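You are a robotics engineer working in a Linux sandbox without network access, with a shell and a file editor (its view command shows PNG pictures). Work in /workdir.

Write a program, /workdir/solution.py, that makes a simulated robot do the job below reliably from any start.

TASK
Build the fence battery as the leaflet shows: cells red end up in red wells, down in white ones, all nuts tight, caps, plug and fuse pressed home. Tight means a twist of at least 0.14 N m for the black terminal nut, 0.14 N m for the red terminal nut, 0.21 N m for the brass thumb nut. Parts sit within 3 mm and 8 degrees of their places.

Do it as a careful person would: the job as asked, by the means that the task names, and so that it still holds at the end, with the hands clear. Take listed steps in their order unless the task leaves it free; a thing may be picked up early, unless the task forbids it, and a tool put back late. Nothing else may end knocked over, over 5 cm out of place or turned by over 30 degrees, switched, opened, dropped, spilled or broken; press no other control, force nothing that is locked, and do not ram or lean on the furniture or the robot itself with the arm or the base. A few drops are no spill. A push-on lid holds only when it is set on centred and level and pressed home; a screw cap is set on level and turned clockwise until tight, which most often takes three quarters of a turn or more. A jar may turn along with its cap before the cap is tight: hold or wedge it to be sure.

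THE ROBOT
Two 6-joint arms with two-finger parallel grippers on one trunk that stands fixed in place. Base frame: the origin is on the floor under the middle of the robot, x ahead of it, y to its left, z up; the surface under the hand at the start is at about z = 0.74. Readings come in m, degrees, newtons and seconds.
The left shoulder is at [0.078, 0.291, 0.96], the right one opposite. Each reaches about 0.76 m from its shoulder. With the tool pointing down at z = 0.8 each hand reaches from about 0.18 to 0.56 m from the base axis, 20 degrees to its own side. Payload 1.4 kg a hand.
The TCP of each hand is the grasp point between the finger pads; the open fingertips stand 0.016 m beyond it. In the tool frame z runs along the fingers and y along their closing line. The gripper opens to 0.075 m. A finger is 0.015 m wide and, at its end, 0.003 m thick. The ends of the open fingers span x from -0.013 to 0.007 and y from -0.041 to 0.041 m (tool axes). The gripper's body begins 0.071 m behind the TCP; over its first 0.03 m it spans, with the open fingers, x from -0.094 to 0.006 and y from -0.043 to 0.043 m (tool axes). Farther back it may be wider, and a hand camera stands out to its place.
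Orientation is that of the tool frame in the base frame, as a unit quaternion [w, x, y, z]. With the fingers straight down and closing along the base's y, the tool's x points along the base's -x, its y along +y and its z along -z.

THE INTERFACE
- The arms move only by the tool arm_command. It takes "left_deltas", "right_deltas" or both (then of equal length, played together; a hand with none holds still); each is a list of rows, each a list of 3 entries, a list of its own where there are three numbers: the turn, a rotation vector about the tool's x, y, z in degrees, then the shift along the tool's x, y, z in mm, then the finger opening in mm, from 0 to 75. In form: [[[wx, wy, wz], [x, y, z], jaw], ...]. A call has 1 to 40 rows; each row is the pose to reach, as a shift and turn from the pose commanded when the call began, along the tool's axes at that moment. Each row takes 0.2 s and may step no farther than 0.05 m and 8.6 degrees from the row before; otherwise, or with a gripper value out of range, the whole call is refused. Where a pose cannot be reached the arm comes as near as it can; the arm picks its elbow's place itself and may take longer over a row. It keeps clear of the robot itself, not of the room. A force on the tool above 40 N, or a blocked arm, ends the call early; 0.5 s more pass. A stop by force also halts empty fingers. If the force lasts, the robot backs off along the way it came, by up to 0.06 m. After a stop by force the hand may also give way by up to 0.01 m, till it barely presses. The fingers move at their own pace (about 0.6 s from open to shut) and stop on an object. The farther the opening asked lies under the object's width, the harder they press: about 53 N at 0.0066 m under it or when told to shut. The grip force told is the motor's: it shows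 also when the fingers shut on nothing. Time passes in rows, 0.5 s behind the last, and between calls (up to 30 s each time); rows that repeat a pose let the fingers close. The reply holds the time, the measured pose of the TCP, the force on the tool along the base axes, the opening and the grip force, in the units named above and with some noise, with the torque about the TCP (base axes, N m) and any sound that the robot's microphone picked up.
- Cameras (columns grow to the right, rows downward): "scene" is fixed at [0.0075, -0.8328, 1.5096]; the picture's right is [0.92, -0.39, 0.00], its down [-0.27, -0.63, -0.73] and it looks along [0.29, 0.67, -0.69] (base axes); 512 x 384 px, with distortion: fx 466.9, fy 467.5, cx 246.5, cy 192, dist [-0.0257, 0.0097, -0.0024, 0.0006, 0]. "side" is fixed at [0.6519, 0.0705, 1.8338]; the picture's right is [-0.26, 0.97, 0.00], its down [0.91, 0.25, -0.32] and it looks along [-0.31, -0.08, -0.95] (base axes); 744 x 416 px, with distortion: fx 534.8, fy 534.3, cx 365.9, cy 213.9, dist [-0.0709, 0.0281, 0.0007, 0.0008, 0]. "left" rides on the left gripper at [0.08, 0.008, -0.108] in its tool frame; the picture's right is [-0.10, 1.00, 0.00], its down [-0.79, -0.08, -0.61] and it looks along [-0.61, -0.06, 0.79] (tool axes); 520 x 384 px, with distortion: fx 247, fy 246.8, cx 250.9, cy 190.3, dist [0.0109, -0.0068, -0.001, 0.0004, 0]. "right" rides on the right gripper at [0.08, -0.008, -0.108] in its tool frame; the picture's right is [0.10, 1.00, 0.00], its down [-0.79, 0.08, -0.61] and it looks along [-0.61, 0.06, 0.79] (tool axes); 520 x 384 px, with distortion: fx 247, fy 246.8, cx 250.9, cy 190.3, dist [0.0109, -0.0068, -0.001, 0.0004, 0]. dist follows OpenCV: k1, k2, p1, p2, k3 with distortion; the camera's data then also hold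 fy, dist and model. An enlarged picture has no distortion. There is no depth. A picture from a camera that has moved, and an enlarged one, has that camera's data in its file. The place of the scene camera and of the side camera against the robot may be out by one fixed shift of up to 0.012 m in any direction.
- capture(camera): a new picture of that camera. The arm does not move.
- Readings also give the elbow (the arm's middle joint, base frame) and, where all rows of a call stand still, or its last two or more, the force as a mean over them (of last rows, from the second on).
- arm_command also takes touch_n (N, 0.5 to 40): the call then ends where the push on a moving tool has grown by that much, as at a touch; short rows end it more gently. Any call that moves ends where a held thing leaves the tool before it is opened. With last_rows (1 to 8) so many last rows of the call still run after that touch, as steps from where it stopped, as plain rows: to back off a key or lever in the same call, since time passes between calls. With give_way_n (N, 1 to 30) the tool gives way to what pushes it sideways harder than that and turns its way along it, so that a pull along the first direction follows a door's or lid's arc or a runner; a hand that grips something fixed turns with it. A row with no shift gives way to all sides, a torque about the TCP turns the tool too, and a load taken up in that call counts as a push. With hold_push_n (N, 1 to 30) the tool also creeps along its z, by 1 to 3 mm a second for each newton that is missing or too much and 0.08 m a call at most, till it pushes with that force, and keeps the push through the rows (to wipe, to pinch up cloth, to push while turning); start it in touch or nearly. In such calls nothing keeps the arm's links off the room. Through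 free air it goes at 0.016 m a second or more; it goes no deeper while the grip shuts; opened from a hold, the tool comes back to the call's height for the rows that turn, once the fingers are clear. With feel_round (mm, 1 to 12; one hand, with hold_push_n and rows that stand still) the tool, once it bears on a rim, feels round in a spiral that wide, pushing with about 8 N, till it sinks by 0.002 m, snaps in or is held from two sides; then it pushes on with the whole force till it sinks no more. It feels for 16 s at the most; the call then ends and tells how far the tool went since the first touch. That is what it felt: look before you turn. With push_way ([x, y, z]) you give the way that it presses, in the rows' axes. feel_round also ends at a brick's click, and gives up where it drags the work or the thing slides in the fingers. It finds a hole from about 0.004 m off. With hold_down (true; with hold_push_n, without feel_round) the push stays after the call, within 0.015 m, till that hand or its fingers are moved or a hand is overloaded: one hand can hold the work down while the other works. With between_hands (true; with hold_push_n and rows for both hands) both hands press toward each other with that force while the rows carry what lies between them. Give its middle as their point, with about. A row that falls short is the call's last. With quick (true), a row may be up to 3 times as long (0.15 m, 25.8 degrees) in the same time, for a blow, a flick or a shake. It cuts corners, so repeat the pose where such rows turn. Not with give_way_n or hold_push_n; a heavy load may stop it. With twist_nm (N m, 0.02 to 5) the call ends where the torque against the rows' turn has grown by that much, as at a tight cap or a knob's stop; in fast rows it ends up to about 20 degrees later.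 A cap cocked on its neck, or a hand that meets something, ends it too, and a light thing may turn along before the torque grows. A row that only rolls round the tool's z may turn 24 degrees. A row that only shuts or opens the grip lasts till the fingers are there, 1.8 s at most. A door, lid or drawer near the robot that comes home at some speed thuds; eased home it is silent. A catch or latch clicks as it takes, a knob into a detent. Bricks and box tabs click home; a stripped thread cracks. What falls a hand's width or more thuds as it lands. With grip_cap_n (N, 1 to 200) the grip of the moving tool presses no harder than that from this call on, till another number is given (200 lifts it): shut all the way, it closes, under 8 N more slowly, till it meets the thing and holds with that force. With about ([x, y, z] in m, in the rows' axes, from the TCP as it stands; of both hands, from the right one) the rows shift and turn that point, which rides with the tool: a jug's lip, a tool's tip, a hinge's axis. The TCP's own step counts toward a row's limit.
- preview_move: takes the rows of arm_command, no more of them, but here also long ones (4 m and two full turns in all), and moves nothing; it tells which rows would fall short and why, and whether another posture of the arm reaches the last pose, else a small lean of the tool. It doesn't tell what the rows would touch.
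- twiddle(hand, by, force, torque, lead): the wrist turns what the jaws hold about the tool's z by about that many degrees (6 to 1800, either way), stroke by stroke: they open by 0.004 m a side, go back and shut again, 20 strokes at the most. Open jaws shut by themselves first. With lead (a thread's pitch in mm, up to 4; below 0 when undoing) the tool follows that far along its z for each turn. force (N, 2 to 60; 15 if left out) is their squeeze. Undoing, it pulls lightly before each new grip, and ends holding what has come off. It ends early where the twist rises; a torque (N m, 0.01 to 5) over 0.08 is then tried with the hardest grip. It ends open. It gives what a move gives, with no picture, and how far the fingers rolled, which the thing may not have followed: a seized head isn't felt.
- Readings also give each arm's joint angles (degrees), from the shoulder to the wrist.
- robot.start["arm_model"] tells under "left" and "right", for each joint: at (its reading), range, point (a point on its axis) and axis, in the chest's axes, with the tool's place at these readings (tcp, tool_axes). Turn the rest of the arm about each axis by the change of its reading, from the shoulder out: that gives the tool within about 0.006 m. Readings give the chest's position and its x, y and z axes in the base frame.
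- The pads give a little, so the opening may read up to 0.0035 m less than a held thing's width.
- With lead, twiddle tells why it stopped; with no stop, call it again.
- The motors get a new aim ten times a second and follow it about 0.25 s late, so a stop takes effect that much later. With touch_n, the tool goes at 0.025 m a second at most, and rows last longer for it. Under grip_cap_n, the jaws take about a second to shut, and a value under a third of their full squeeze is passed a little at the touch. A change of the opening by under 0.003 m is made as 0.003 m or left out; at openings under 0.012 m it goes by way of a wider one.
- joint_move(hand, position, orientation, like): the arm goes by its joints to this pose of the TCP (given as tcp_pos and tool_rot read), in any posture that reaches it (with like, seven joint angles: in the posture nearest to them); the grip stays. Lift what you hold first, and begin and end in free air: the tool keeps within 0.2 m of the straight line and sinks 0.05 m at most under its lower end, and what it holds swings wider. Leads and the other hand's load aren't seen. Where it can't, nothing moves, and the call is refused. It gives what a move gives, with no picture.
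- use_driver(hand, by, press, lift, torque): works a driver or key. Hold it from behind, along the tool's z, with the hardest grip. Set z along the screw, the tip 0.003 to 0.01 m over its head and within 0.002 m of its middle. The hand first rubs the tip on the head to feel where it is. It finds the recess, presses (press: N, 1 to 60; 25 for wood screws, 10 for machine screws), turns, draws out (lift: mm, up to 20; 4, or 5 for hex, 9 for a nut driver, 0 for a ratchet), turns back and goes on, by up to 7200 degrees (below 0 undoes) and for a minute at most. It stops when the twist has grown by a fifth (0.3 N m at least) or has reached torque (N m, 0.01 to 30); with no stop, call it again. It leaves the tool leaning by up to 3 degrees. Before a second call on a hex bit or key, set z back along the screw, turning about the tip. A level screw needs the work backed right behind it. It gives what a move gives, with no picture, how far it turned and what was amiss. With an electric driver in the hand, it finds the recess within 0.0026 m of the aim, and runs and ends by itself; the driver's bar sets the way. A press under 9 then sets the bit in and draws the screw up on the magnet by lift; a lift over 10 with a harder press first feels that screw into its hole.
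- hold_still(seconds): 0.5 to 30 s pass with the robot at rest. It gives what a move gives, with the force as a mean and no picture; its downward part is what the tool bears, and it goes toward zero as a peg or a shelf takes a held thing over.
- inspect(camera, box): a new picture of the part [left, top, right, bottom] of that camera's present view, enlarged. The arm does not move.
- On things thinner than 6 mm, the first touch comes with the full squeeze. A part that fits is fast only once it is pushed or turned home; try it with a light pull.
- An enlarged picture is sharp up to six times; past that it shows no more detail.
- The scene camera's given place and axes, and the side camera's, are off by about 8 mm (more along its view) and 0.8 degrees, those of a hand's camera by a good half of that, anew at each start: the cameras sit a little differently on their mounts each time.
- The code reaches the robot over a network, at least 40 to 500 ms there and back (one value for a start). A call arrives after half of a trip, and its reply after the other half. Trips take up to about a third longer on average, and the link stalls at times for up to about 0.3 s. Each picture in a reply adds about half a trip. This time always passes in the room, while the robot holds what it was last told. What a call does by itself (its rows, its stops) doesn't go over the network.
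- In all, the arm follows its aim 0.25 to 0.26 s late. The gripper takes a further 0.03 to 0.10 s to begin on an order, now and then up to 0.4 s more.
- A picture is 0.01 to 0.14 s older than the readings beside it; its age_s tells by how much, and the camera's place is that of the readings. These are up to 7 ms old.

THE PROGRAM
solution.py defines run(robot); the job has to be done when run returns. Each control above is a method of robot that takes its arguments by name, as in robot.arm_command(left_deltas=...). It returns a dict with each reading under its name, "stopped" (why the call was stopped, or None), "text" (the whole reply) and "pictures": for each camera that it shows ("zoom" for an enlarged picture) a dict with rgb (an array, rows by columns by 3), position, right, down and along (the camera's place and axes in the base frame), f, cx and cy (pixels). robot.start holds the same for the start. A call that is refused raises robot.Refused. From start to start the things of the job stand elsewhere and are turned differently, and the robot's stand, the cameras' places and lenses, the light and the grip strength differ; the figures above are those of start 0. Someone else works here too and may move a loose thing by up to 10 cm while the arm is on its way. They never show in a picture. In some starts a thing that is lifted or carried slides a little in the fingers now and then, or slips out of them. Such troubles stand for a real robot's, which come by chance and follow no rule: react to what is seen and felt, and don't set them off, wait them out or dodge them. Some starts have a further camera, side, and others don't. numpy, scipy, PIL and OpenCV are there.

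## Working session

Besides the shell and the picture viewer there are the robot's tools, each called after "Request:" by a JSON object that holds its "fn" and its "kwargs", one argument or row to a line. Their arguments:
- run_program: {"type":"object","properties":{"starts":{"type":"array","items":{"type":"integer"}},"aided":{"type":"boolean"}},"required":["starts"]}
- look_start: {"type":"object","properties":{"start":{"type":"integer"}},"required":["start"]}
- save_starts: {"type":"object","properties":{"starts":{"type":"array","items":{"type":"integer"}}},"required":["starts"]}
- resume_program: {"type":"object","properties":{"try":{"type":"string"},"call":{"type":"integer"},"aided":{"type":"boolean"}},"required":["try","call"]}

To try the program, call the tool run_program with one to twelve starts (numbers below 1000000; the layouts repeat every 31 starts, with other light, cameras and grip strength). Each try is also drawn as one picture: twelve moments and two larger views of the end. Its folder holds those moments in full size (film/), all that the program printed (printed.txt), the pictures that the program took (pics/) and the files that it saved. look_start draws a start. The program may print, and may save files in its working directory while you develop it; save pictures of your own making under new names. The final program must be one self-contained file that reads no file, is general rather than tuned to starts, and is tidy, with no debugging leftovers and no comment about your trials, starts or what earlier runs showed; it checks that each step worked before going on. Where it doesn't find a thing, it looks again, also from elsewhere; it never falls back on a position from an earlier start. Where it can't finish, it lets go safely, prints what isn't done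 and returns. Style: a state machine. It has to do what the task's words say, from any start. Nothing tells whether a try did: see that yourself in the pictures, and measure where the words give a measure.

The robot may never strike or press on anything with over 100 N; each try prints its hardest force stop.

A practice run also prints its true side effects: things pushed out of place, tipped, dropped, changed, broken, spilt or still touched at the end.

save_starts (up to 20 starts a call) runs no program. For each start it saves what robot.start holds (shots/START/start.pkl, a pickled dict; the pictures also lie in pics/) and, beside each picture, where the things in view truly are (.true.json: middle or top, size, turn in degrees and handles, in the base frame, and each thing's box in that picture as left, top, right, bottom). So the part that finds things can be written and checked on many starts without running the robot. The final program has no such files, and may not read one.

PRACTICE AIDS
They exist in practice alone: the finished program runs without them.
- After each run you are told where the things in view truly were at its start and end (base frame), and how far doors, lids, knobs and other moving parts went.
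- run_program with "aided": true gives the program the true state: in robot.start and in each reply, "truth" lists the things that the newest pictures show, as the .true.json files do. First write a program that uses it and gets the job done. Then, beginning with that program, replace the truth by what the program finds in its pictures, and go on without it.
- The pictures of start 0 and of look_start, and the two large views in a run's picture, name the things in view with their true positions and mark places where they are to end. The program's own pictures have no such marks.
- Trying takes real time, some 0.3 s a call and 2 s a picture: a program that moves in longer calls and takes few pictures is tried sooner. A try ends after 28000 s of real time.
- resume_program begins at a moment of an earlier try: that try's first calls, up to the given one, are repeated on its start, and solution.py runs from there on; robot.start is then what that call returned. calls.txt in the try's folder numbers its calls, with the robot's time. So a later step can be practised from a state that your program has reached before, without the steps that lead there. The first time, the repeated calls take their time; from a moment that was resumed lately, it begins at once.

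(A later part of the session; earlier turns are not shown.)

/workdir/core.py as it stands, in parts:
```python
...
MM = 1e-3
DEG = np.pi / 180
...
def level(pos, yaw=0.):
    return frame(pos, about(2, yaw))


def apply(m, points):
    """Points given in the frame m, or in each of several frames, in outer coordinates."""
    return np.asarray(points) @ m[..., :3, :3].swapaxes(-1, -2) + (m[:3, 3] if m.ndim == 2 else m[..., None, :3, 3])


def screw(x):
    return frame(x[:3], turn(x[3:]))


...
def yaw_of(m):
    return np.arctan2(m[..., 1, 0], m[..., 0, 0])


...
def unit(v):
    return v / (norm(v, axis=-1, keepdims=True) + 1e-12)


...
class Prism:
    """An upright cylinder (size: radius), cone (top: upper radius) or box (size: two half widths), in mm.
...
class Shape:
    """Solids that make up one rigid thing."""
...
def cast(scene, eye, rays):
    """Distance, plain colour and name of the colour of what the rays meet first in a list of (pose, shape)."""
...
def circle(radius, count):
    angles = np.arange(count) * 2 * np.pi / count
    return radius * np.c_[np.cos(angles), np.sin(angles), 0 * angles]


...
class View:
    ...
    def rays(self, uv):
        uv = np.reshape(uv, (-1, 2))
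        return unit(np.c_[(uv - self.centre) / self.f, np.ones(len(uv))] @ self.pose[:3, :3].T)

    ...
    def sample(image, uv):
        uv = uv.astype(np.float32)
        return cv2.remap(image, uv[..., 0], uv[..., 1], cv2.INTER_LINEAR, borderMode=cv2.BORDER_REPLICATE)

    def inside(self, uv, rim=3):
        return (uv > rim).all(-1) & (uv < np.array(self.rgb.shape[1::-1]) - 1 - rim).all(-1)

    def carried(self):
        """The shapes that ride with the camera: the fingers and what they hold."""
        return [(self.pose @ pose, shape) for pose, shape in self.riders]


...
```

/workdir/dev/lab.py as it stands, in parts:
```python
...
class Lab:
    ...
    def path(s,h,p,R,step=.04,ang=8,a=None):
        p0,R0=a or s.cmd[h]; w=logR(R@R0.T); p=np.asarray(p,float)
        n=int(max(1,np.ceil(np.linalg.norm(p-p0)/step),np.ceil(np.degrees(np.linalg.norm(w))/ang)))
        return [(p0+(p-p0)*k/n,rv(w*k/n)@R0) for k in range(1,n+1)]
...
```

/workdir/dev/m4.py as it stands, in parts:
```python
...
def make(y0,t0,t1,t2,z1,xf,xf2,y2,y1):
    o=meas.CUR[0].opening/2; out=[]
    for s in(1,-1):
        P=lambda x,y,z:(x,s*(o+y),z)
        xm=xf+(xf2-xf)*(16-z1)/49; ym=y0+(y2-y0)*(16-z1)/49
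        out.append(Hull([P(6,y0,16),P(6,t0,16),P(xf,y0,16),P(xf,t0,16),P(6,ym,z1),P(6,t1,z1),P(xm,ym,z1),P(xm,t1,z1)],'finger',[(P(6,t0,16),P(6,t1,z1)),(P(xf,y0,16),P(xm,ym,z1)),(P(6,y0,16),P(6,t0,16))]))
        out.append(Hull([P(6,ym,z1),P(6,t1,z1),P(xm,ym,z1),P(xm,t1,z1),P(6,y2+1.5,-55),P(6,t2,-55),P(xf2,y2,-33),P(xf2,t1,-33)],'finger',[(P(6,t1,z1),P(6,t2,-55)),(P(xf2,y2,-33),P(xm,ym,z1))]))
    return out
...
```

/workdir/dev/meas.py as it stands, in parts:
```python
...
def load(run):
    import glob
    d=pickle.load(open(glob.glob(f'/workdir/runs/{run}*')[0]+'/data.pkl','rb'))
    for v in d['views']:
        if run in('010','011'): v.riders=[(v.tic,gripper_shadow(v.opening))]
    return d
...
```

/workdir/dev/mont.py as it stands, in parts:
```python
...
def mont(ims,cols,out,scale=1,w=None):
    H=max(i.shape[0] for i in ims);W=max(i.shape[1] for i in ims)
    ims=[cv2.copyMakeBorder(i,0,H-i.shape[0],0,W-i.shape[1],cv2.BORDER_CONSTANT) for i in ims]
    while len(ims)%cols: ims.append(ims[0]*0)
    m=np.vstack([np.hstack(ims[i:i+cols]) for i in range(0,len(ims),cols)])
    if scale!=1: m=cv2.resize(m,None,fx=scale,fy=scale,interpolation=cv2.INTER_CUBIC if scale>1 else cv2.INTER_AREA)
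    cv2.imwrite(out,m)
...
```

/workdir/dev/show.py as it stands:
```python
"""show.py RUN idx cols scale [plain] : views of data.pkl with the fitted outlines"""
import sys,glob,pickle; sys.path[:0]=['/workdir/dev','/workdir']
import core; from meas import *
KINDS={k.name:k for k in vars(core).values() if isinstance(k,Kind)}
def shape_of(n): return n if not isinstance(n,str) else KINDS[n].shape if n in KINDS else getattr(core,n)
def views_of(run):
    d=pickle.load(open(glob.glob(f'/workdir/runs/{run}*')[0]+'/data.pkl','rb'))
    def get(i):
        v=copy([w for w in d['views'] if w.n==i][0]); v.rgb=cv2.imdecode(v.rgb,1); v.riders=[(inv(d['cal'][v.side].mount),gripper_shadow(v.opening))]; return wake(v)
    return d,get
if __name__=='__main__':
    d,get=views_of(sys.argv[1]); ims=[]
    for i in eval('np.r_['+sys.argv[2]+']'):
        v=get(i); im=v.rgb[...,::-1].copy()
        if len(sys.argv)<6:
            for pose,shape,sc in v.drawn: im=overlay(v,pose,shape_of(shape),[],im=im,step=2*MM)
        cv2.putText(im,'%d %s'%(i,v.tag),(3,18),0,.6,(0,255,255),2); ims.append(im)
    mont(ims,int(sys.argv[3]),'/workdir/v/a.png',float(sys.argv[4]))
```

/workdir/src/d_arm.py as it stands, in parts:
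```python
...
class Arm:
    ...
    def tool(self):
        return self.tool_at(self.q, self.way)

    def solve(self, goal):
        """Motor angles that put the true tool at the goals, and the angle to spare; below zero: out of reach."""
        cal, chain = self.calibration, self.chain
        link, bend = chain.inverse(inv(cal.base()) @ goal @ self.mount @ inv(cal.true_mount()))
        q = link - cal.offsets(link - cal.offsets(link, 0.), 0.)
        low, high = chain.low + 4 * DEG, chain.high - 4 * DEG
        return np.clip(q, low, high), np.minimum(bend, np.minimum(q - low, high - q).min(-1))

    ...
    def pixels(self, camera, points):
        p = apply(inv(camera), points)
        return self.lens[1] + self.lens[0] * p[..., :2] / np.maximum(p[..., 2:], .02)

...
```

View /workdir/v/a.png

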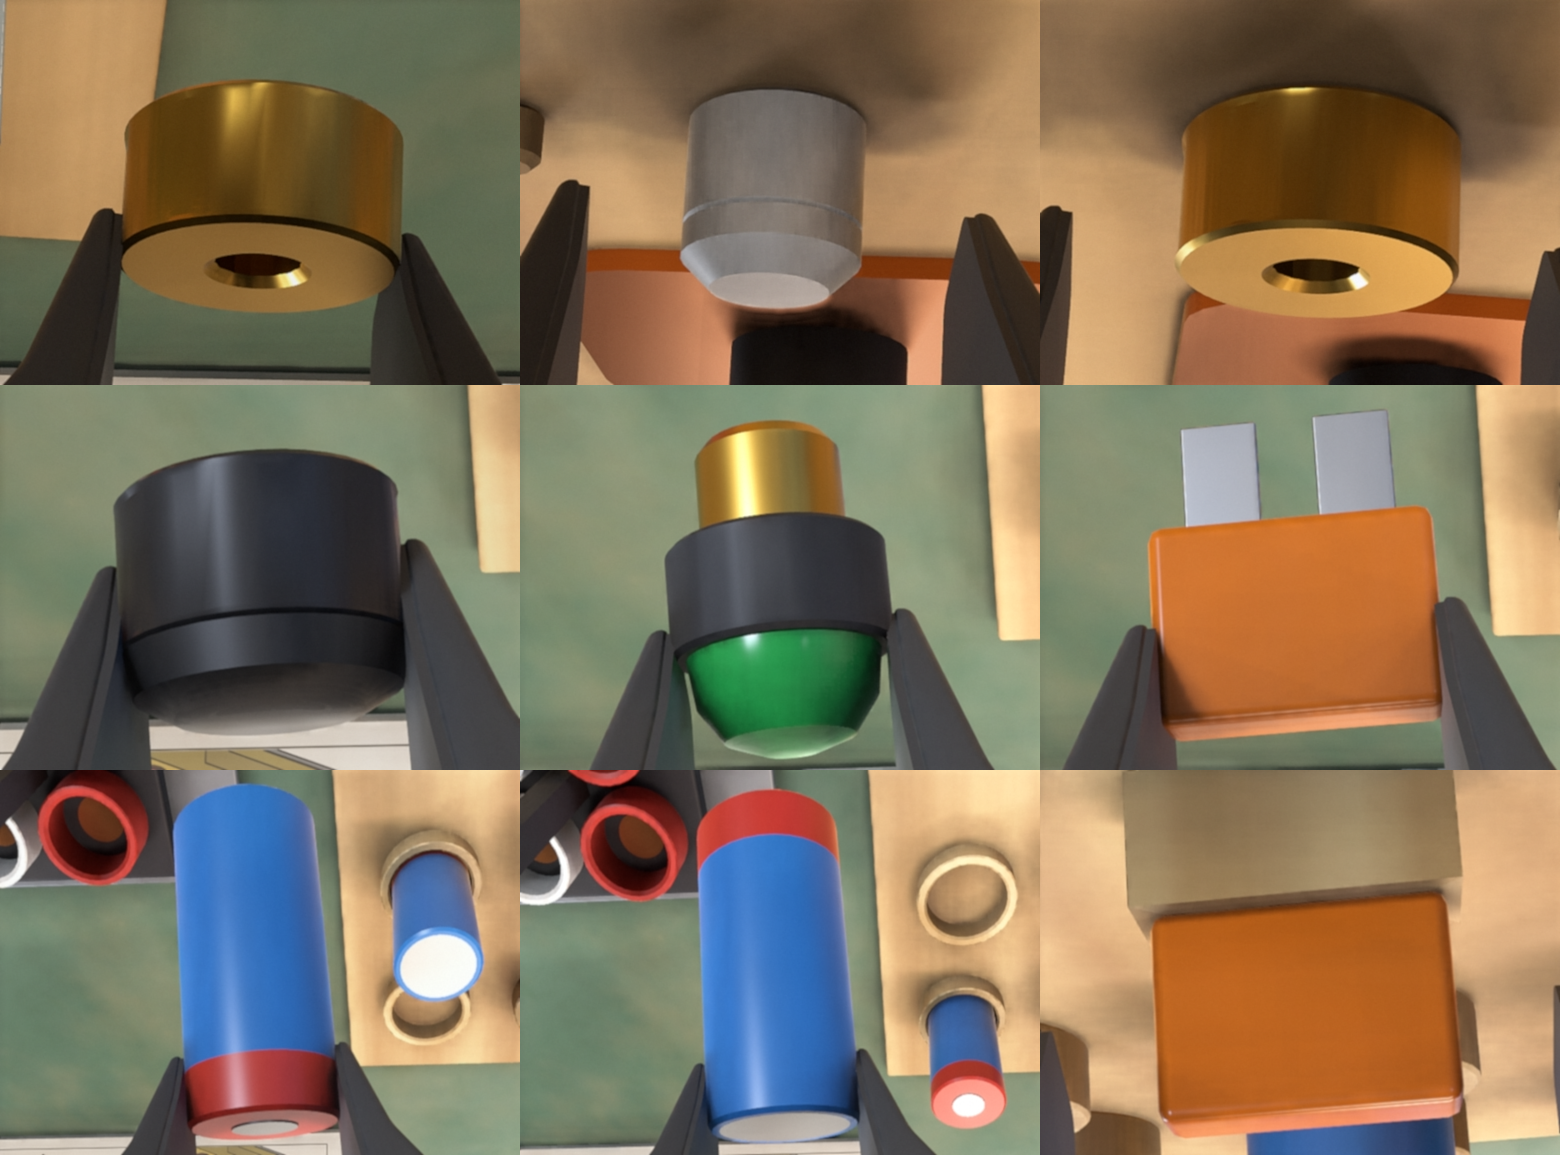

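```bash
cd /workdir && python3 -c "
import json
for t in json.load(open('/workdir/shots/3/pics/000_side.true.json'))['things']: print(t['name'],t.get('size'))" | sort -u; cat > dev/prof.py <<'EOF'
"""fit lathe profiles to close views with sign-free edges"""
import sys; sys.path[:0]=['/workdir/dev']
from show import *
def lathe(pts): return [Prism(a[0],a[1],b[1],'red',top=b[0],edges='tsb') for a,b in zip(pts,pts[1:]) if b[1]>a[1]]
def outline(solids,eye):
    P=[];A=[]
    for s in solids:
        if isinstance(s,Prism) and s.round:
            a=np.linspace(0,2*np.pi,72,endpoint=False); c=np.c_[np.cos(a),np.sin(a),0*a]; t=np.c_[-np.sin(a),np.cos(a),0*a]
            for k,r,z in(('b',s.size,s.z0),('t',s.top,s.z1)):
                if k in s.edges: P.append(c*r+[0,0,z]); A.append(t)
            e=s.edges; s.edges='s' if 's' in e else ''
            for p,t in s.outline(eye,(s.z1-s.z0)/(max(1,int(getattr(s,'n',4)))+.5)): P.append(p);A.append(t)
            s.edges=e
        else:
            for p,t in s.outline(eye,1.5*MM): P.append(p);A.append(t)
    return np.vstack(P),np.vstack(A)
def fit(views,make,p,free,reaches=(12,8,6,4,3,3,2),rot=.5*DEG):
    p=dict(p); free=free.split(); nf=len(free); poses=[q for v,q in views]; tot=np.zeros(nf+6*len(views)); sp=np.r_[[.6]*nf,np.tile([.004]*3+[rot]*3,len(views))]
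    for reach in reaches:
        J=[];PL=[];WT=[];U=[]
        for i,((v,_),pose) in enumerate(zip(views,poses)):
            S_=make(**p); eye=apply(inv(pose),v.pose[:3,3]); P,A=outline(S_,eye); W=apply(pose,P); uv=v.pixels(W); n=unit(v.pixels(apply(pose,P+A*1e-4))-uv)[:,::-1]*[-1,1]
            far=norm(W-v.pose[:3,3],axis=1); d=cast([(pose,Shape(*S_))]+v.carried(),v.pose[:3,3],v.rays(np.vstack([uv+.3*n,uv-.3*n])))[0].reshape(2,-1)
            k=(d.max(0)>far-.3*MM)&(d.min(0)>far-3*MM)&v.inside(uv); j=np.zeros((len(P),len(tot)))
            for m,name in enumerate(free):
                P2=outline(make(**{**p,name:p[name]+1e-3}),eye)[0]
                if len(P2)==len(P): j[:,m]=((v.pixels(apply(pose,P2))-uv)*n).sum(1)/1e-3
            for m,x in enumerate(np.eye(6)*1e-5): j[:,nf+6*i+m]=((v.pixels(apply(pose@screw(x),P))-uv)*n).sum(1)/1e-5
            off=np.arange(-reach-1,reach+1.1,.5); L=v.sample(v.tones,(uv[:,None]+n[:,None]*off[:,None])[k]); st=norm(L[:,3:]-L[:,:-3],axis=2); a,m,b=st[:,:-2],st[:,1:-1],st[:,2:]
            pk=(m>a)&(m>=b)&(m>.03); J.append(j[k]); PL.append(off[2:-3]+.25+pk*.25*(a-b)/np.minimum(a+b-2*m,-1e-6)); WT.append(pk*np.minimum(m/.15,1)); U.append(uv[k])
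        J,PL,WT=map(np.concatenate,(J,PL,WT)); x=np.zeros(len(tot)); prior=np.diag(1/sp**2)
        for blur in np.geomspace(reach*.5,max(.6,reach*.2),6):
            w=WT*np.exp(-.5*((PL-(J@x)[:,None])/blur)**2); t=w.sum(1); f=t/(t+.15); Wt=J.T*f/(blur**2+.3)*.3; H=Wt@J+prior
            x=np.linalg.solve(H,Wt@((w*PL).sum(1)/(t+1e-9))-prior@tot)
        tot+=x
        for m,name in enumerate(free): p[name]+=x[m]
        poses=[q@screw(x[nf+6*i:nf+6*i+6]) for i,q in enumerate(poses)]
    sd=np.sqrt(np.diag(inv(H)))
    print('score %.2f'%f.mean(),' '.join('%s=%.2f(%.2f)'%(k,p[k],s) for k,s in zip(free,sd)),'| rot',[ (tot[nf+6*i+3:nf+6*i+5]/DEG).round(1).tolist() for i in range(len(views))])
    ims=[]
    for (v,_),uv in zip(views,U):
        im=v.rgb[...,::-1].copy()
        for u in uv: cv2.circle(im,tuple(np.int32(u*16)),10,(0,255,255),-1,cv2.LINE_AA,4)
        ims.append(im)
    return ims
def upright(v,pose):
    return level(pose[:3,3],yaw_of(pose))
if __name__=='__main__':
    d3,g3=views_of('025_start3'); d8,g8=views_of('025_start8'); d0,g0=views_of('020_start3'); ims=[]
    S1=lambda g,i:(g(i),upright(g(i),g(i).drawn[0][0]))
    def held(g,s,i):
        a,b=g(s),g(i); ih=inv(a.tool)@upright(a,a.drawn[0][0]); ih[1,3]=0; return b,b.tool@ih
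    def T(S_,*es):
        for s,e in zip(S_,es): s.edges=e
        return S_
    ims+=fit([held(g3,52,54),S1(g3,52),S1(g3,51)],lambda c,c2,h,z0,z1:T(lathe([(14-c,0),(14,z0),(14,z1),(14-c2,h)]),'b','tsb','t'),dict(c=.8,c2=.7,h=14,z0=.8,z1=13.3),'c c2 z0 z1')[:2]
    ims+=fit([held(g8,52,54),S1(g8,52),S1(g0,0),S1(g8,51)],lambda c,z0,z1,r2,z2,r3,z3:T(lathe([(13.5-c,0),(13.5,z0),(13.5,z1),(r2,z2),(r3,z3)]),'b','tsb','ts','t'),dict(c=.8,z0=.8,z1=14.8,r2=12.5,z2=19,r3=8,z3=21),'c z1 r2 z2 r3 z3')[:3]
    ims+=fit([S1(g3,59),S1(g3,58)],lambda c,z0,z1,r2,h:T(lathe([(9-c,0),(9,z0),(9,z1),(r2,h)]),'','tsb','ts'),dict(c=.3,z0=.3,z1=14.5,r2=6,h=18),'z1 r2 h')[:2]
    ims+=fit([held(g8,59,61),S1(g8,59),S1(g8,58)],lambda rp,c,zc,z0,z1,r1,r2,z2,r3,z3,h:T(lathe([(rp-c,0),(rp,zc),(rp,z0)])+lathe([(12,z0),(12,z1)])+lathe([(r1,z1),(r2,z2),(r3,z3),(2,h)]),'b','sb','tsb','ts','ts',''),dict(rp=7.7,c=1.2,zc=1.5,z0=12.5,z1=23.6,r1=11,r2=10,z2=29,r3=6.8,z3=33,h=34),'rp c zc z1 r1 r2 z2 r3 z3')[:2]
    mont(ims,3,'/workdir/v/a.png',1)
EOF
python3 dev/prof.py
```

```text
black terminal nut [0.027, 0.027, 0.021]
brass thumb nut [0.028, 0.028, 0.014]
cell holder [0.27, 0.17, 0.131]
clear terminal guard [0.2, 0.088, 0.024]
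copper link plate [0.074, 0.074, 0.016]
lithium cell [0.032, 0.032, 0.07]
red terminal nut [0.027, 0.027, 0.021]
white stud cap [0.018, 0.018, 0.018]
score 0.78 c=0.68(0.08) c2=0.56(0.03) z0=0.48(0.05) z1=13.42(0.03) | rot [[-0.1, -0.0], [-0.4, -0.1], [-0.3, -0.1]]
score 0.63 c=1.19(0.05) z1=14.69(0.03) r2=12.54(0.03) z2=19.30(0.04) r3=8.86(0.06) z3=21.46(0.06) | rot [[-0.2, 0.0], [0.5, 0.2], [0.7, 0.0], [0.4, 0.2]]
score 0.77 z1=14.71(0.06) r2=6.03(0.03) h=17.74(0.06) | rot [[-0.5, -0.2], [-0.5, -0.2]]
score 0.61 rp=7.96(0.03) c=1.16(0.06) zc=1.38(0.04) z1=24.73(0.05) r1=10.40(0.09) r2=9.92(0.04) z2=28.74(0.09) r3=7.08(0.03) z3=33.33(0.07) | rot [[-0.2, -0.7], [-0.1, -0.7], [0.4, 0.1]]
```

View /workdir/v/a.png

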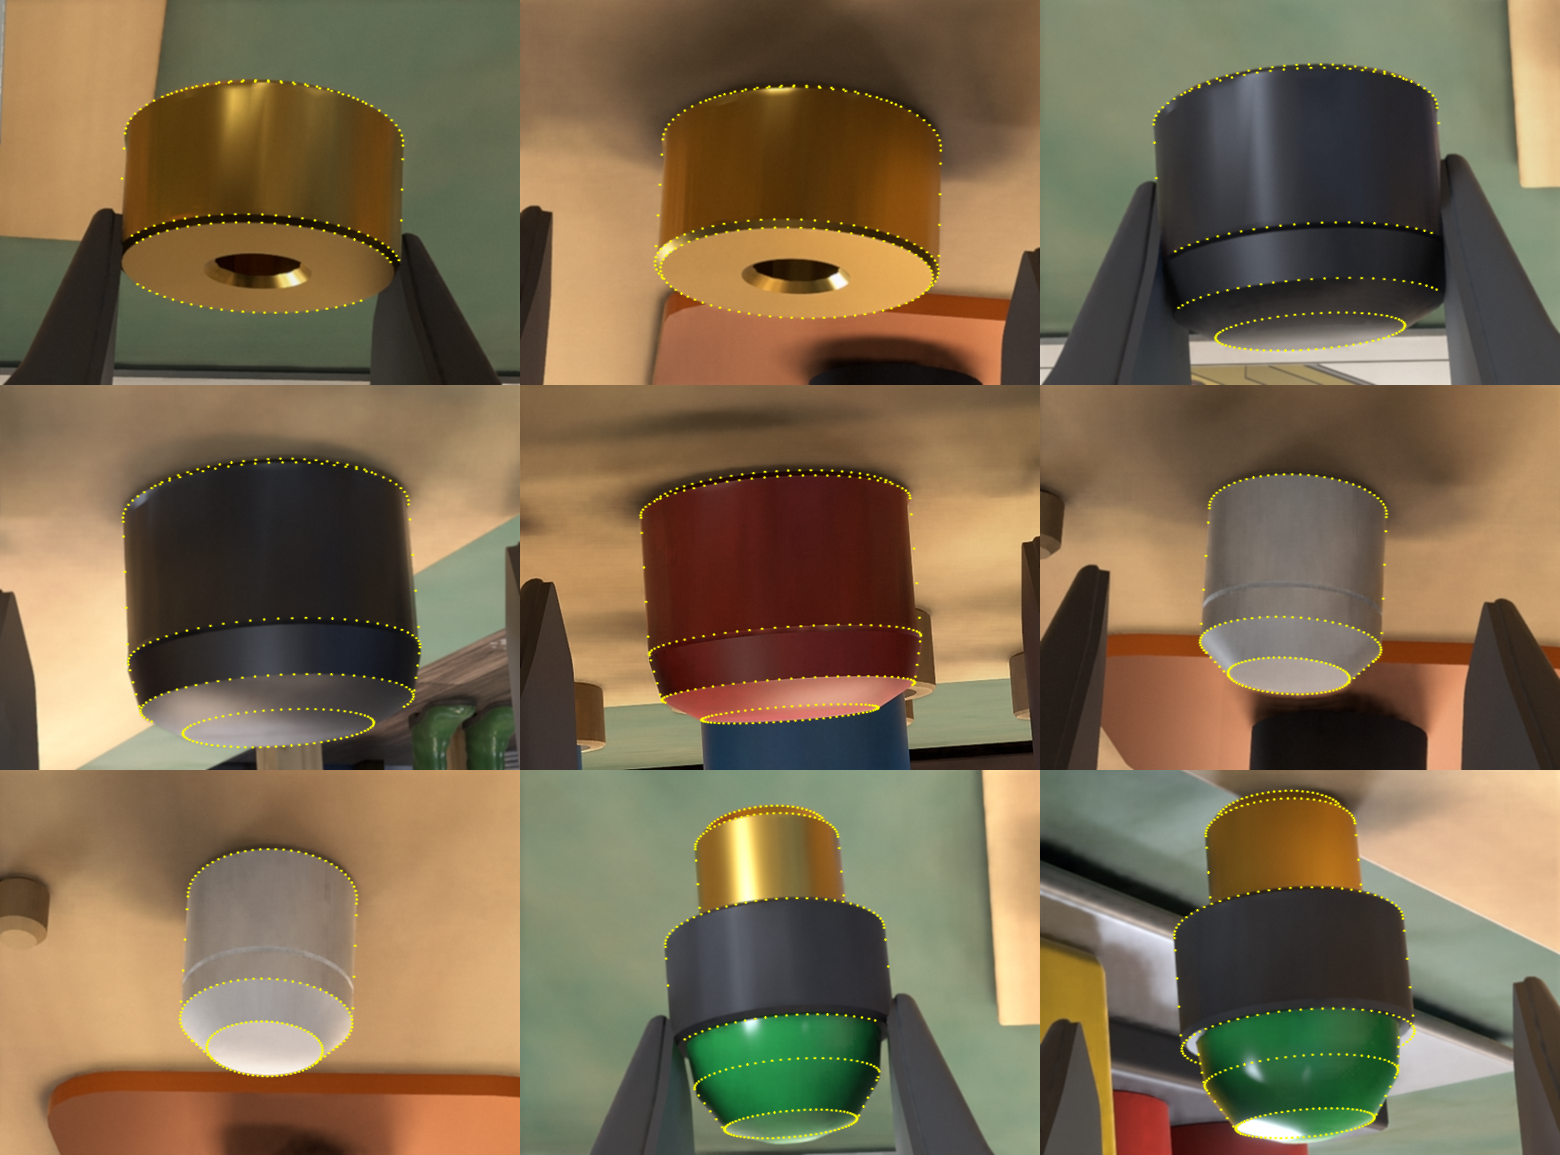

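```bash
cd /workdir && cat > /tmp/a.py <<'EOF'
import sys; sys.path[:0]=['/workdir/dev']
from prof import *
d8,g8=views_of('025_start8'); ims=[]
S1=lambda g,i:(g(i),upright(g(i),g(i).drawn[0][0]))
def held(g,s,i):
    a,b=g(s),g(i); ih=inv(a.tool)@upright(a,a.drawn[0][0]); ih[1,3]=0; return b,b.tool@ih
def T(S_,*es):
    for s,e in zip(S_,es): s.edges=e; s.n=8
    return S_
ims+=fit([held(g8,73,75),held(g8,73,76),held(g8,73,77)],lambda z0,zs,z1,c,h,rn,hn:T(lathe([(15,z0-1),(16,z0),(16,zs),(16,z1),(16-c,h)])+lathe([(rn,60),(rn,hn)]),'b','tsb','ts','t','t'),dict(z0=1,zs=59,z1=68.8,c=.4,h=69.3,rn=6.5,hn=70),'z0 zs z1 h rn')[:1]
ims+=fit([held(g8,80,82),held(g8,80,83),held(g8,80,84)],lambda z0,zs,z1,c,h,rn,hn:T(lathe([(16,z0),(16,zs),(16,z1),(16-c,h)])+lathe([(rn,60),(rn,hn)]),'tsb','ts','t','t'),dict(z0=1,zs=11,z1=68.6,c=1,h=69.6,rn=13.6,hn=70),'z0 zs z1 c h rn')[:1]
mont(ims,2,'/workdir/v/a.png',1.3)
EOF
python3 /tmp/a.py
```

```text
score 0.75 z0=1.10(0.24) zs=57.84(0.07) z1=69.48(0.04) h=69.30(0.60) rn=6.95(0.06) | rot [[0.3, 0.2], [0.2, 0.2], [0.2, 0.2]]
score 0.67 z0=0.72(0.18) zs=11.23(0.16) z1=69.64(0.05) c=1.00(0.60) h=69.60(0.60) rn=13.93(0.08) | rot [[0.3, -0.1], [0.3, 0.1], [0.2, 1.0]]
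```

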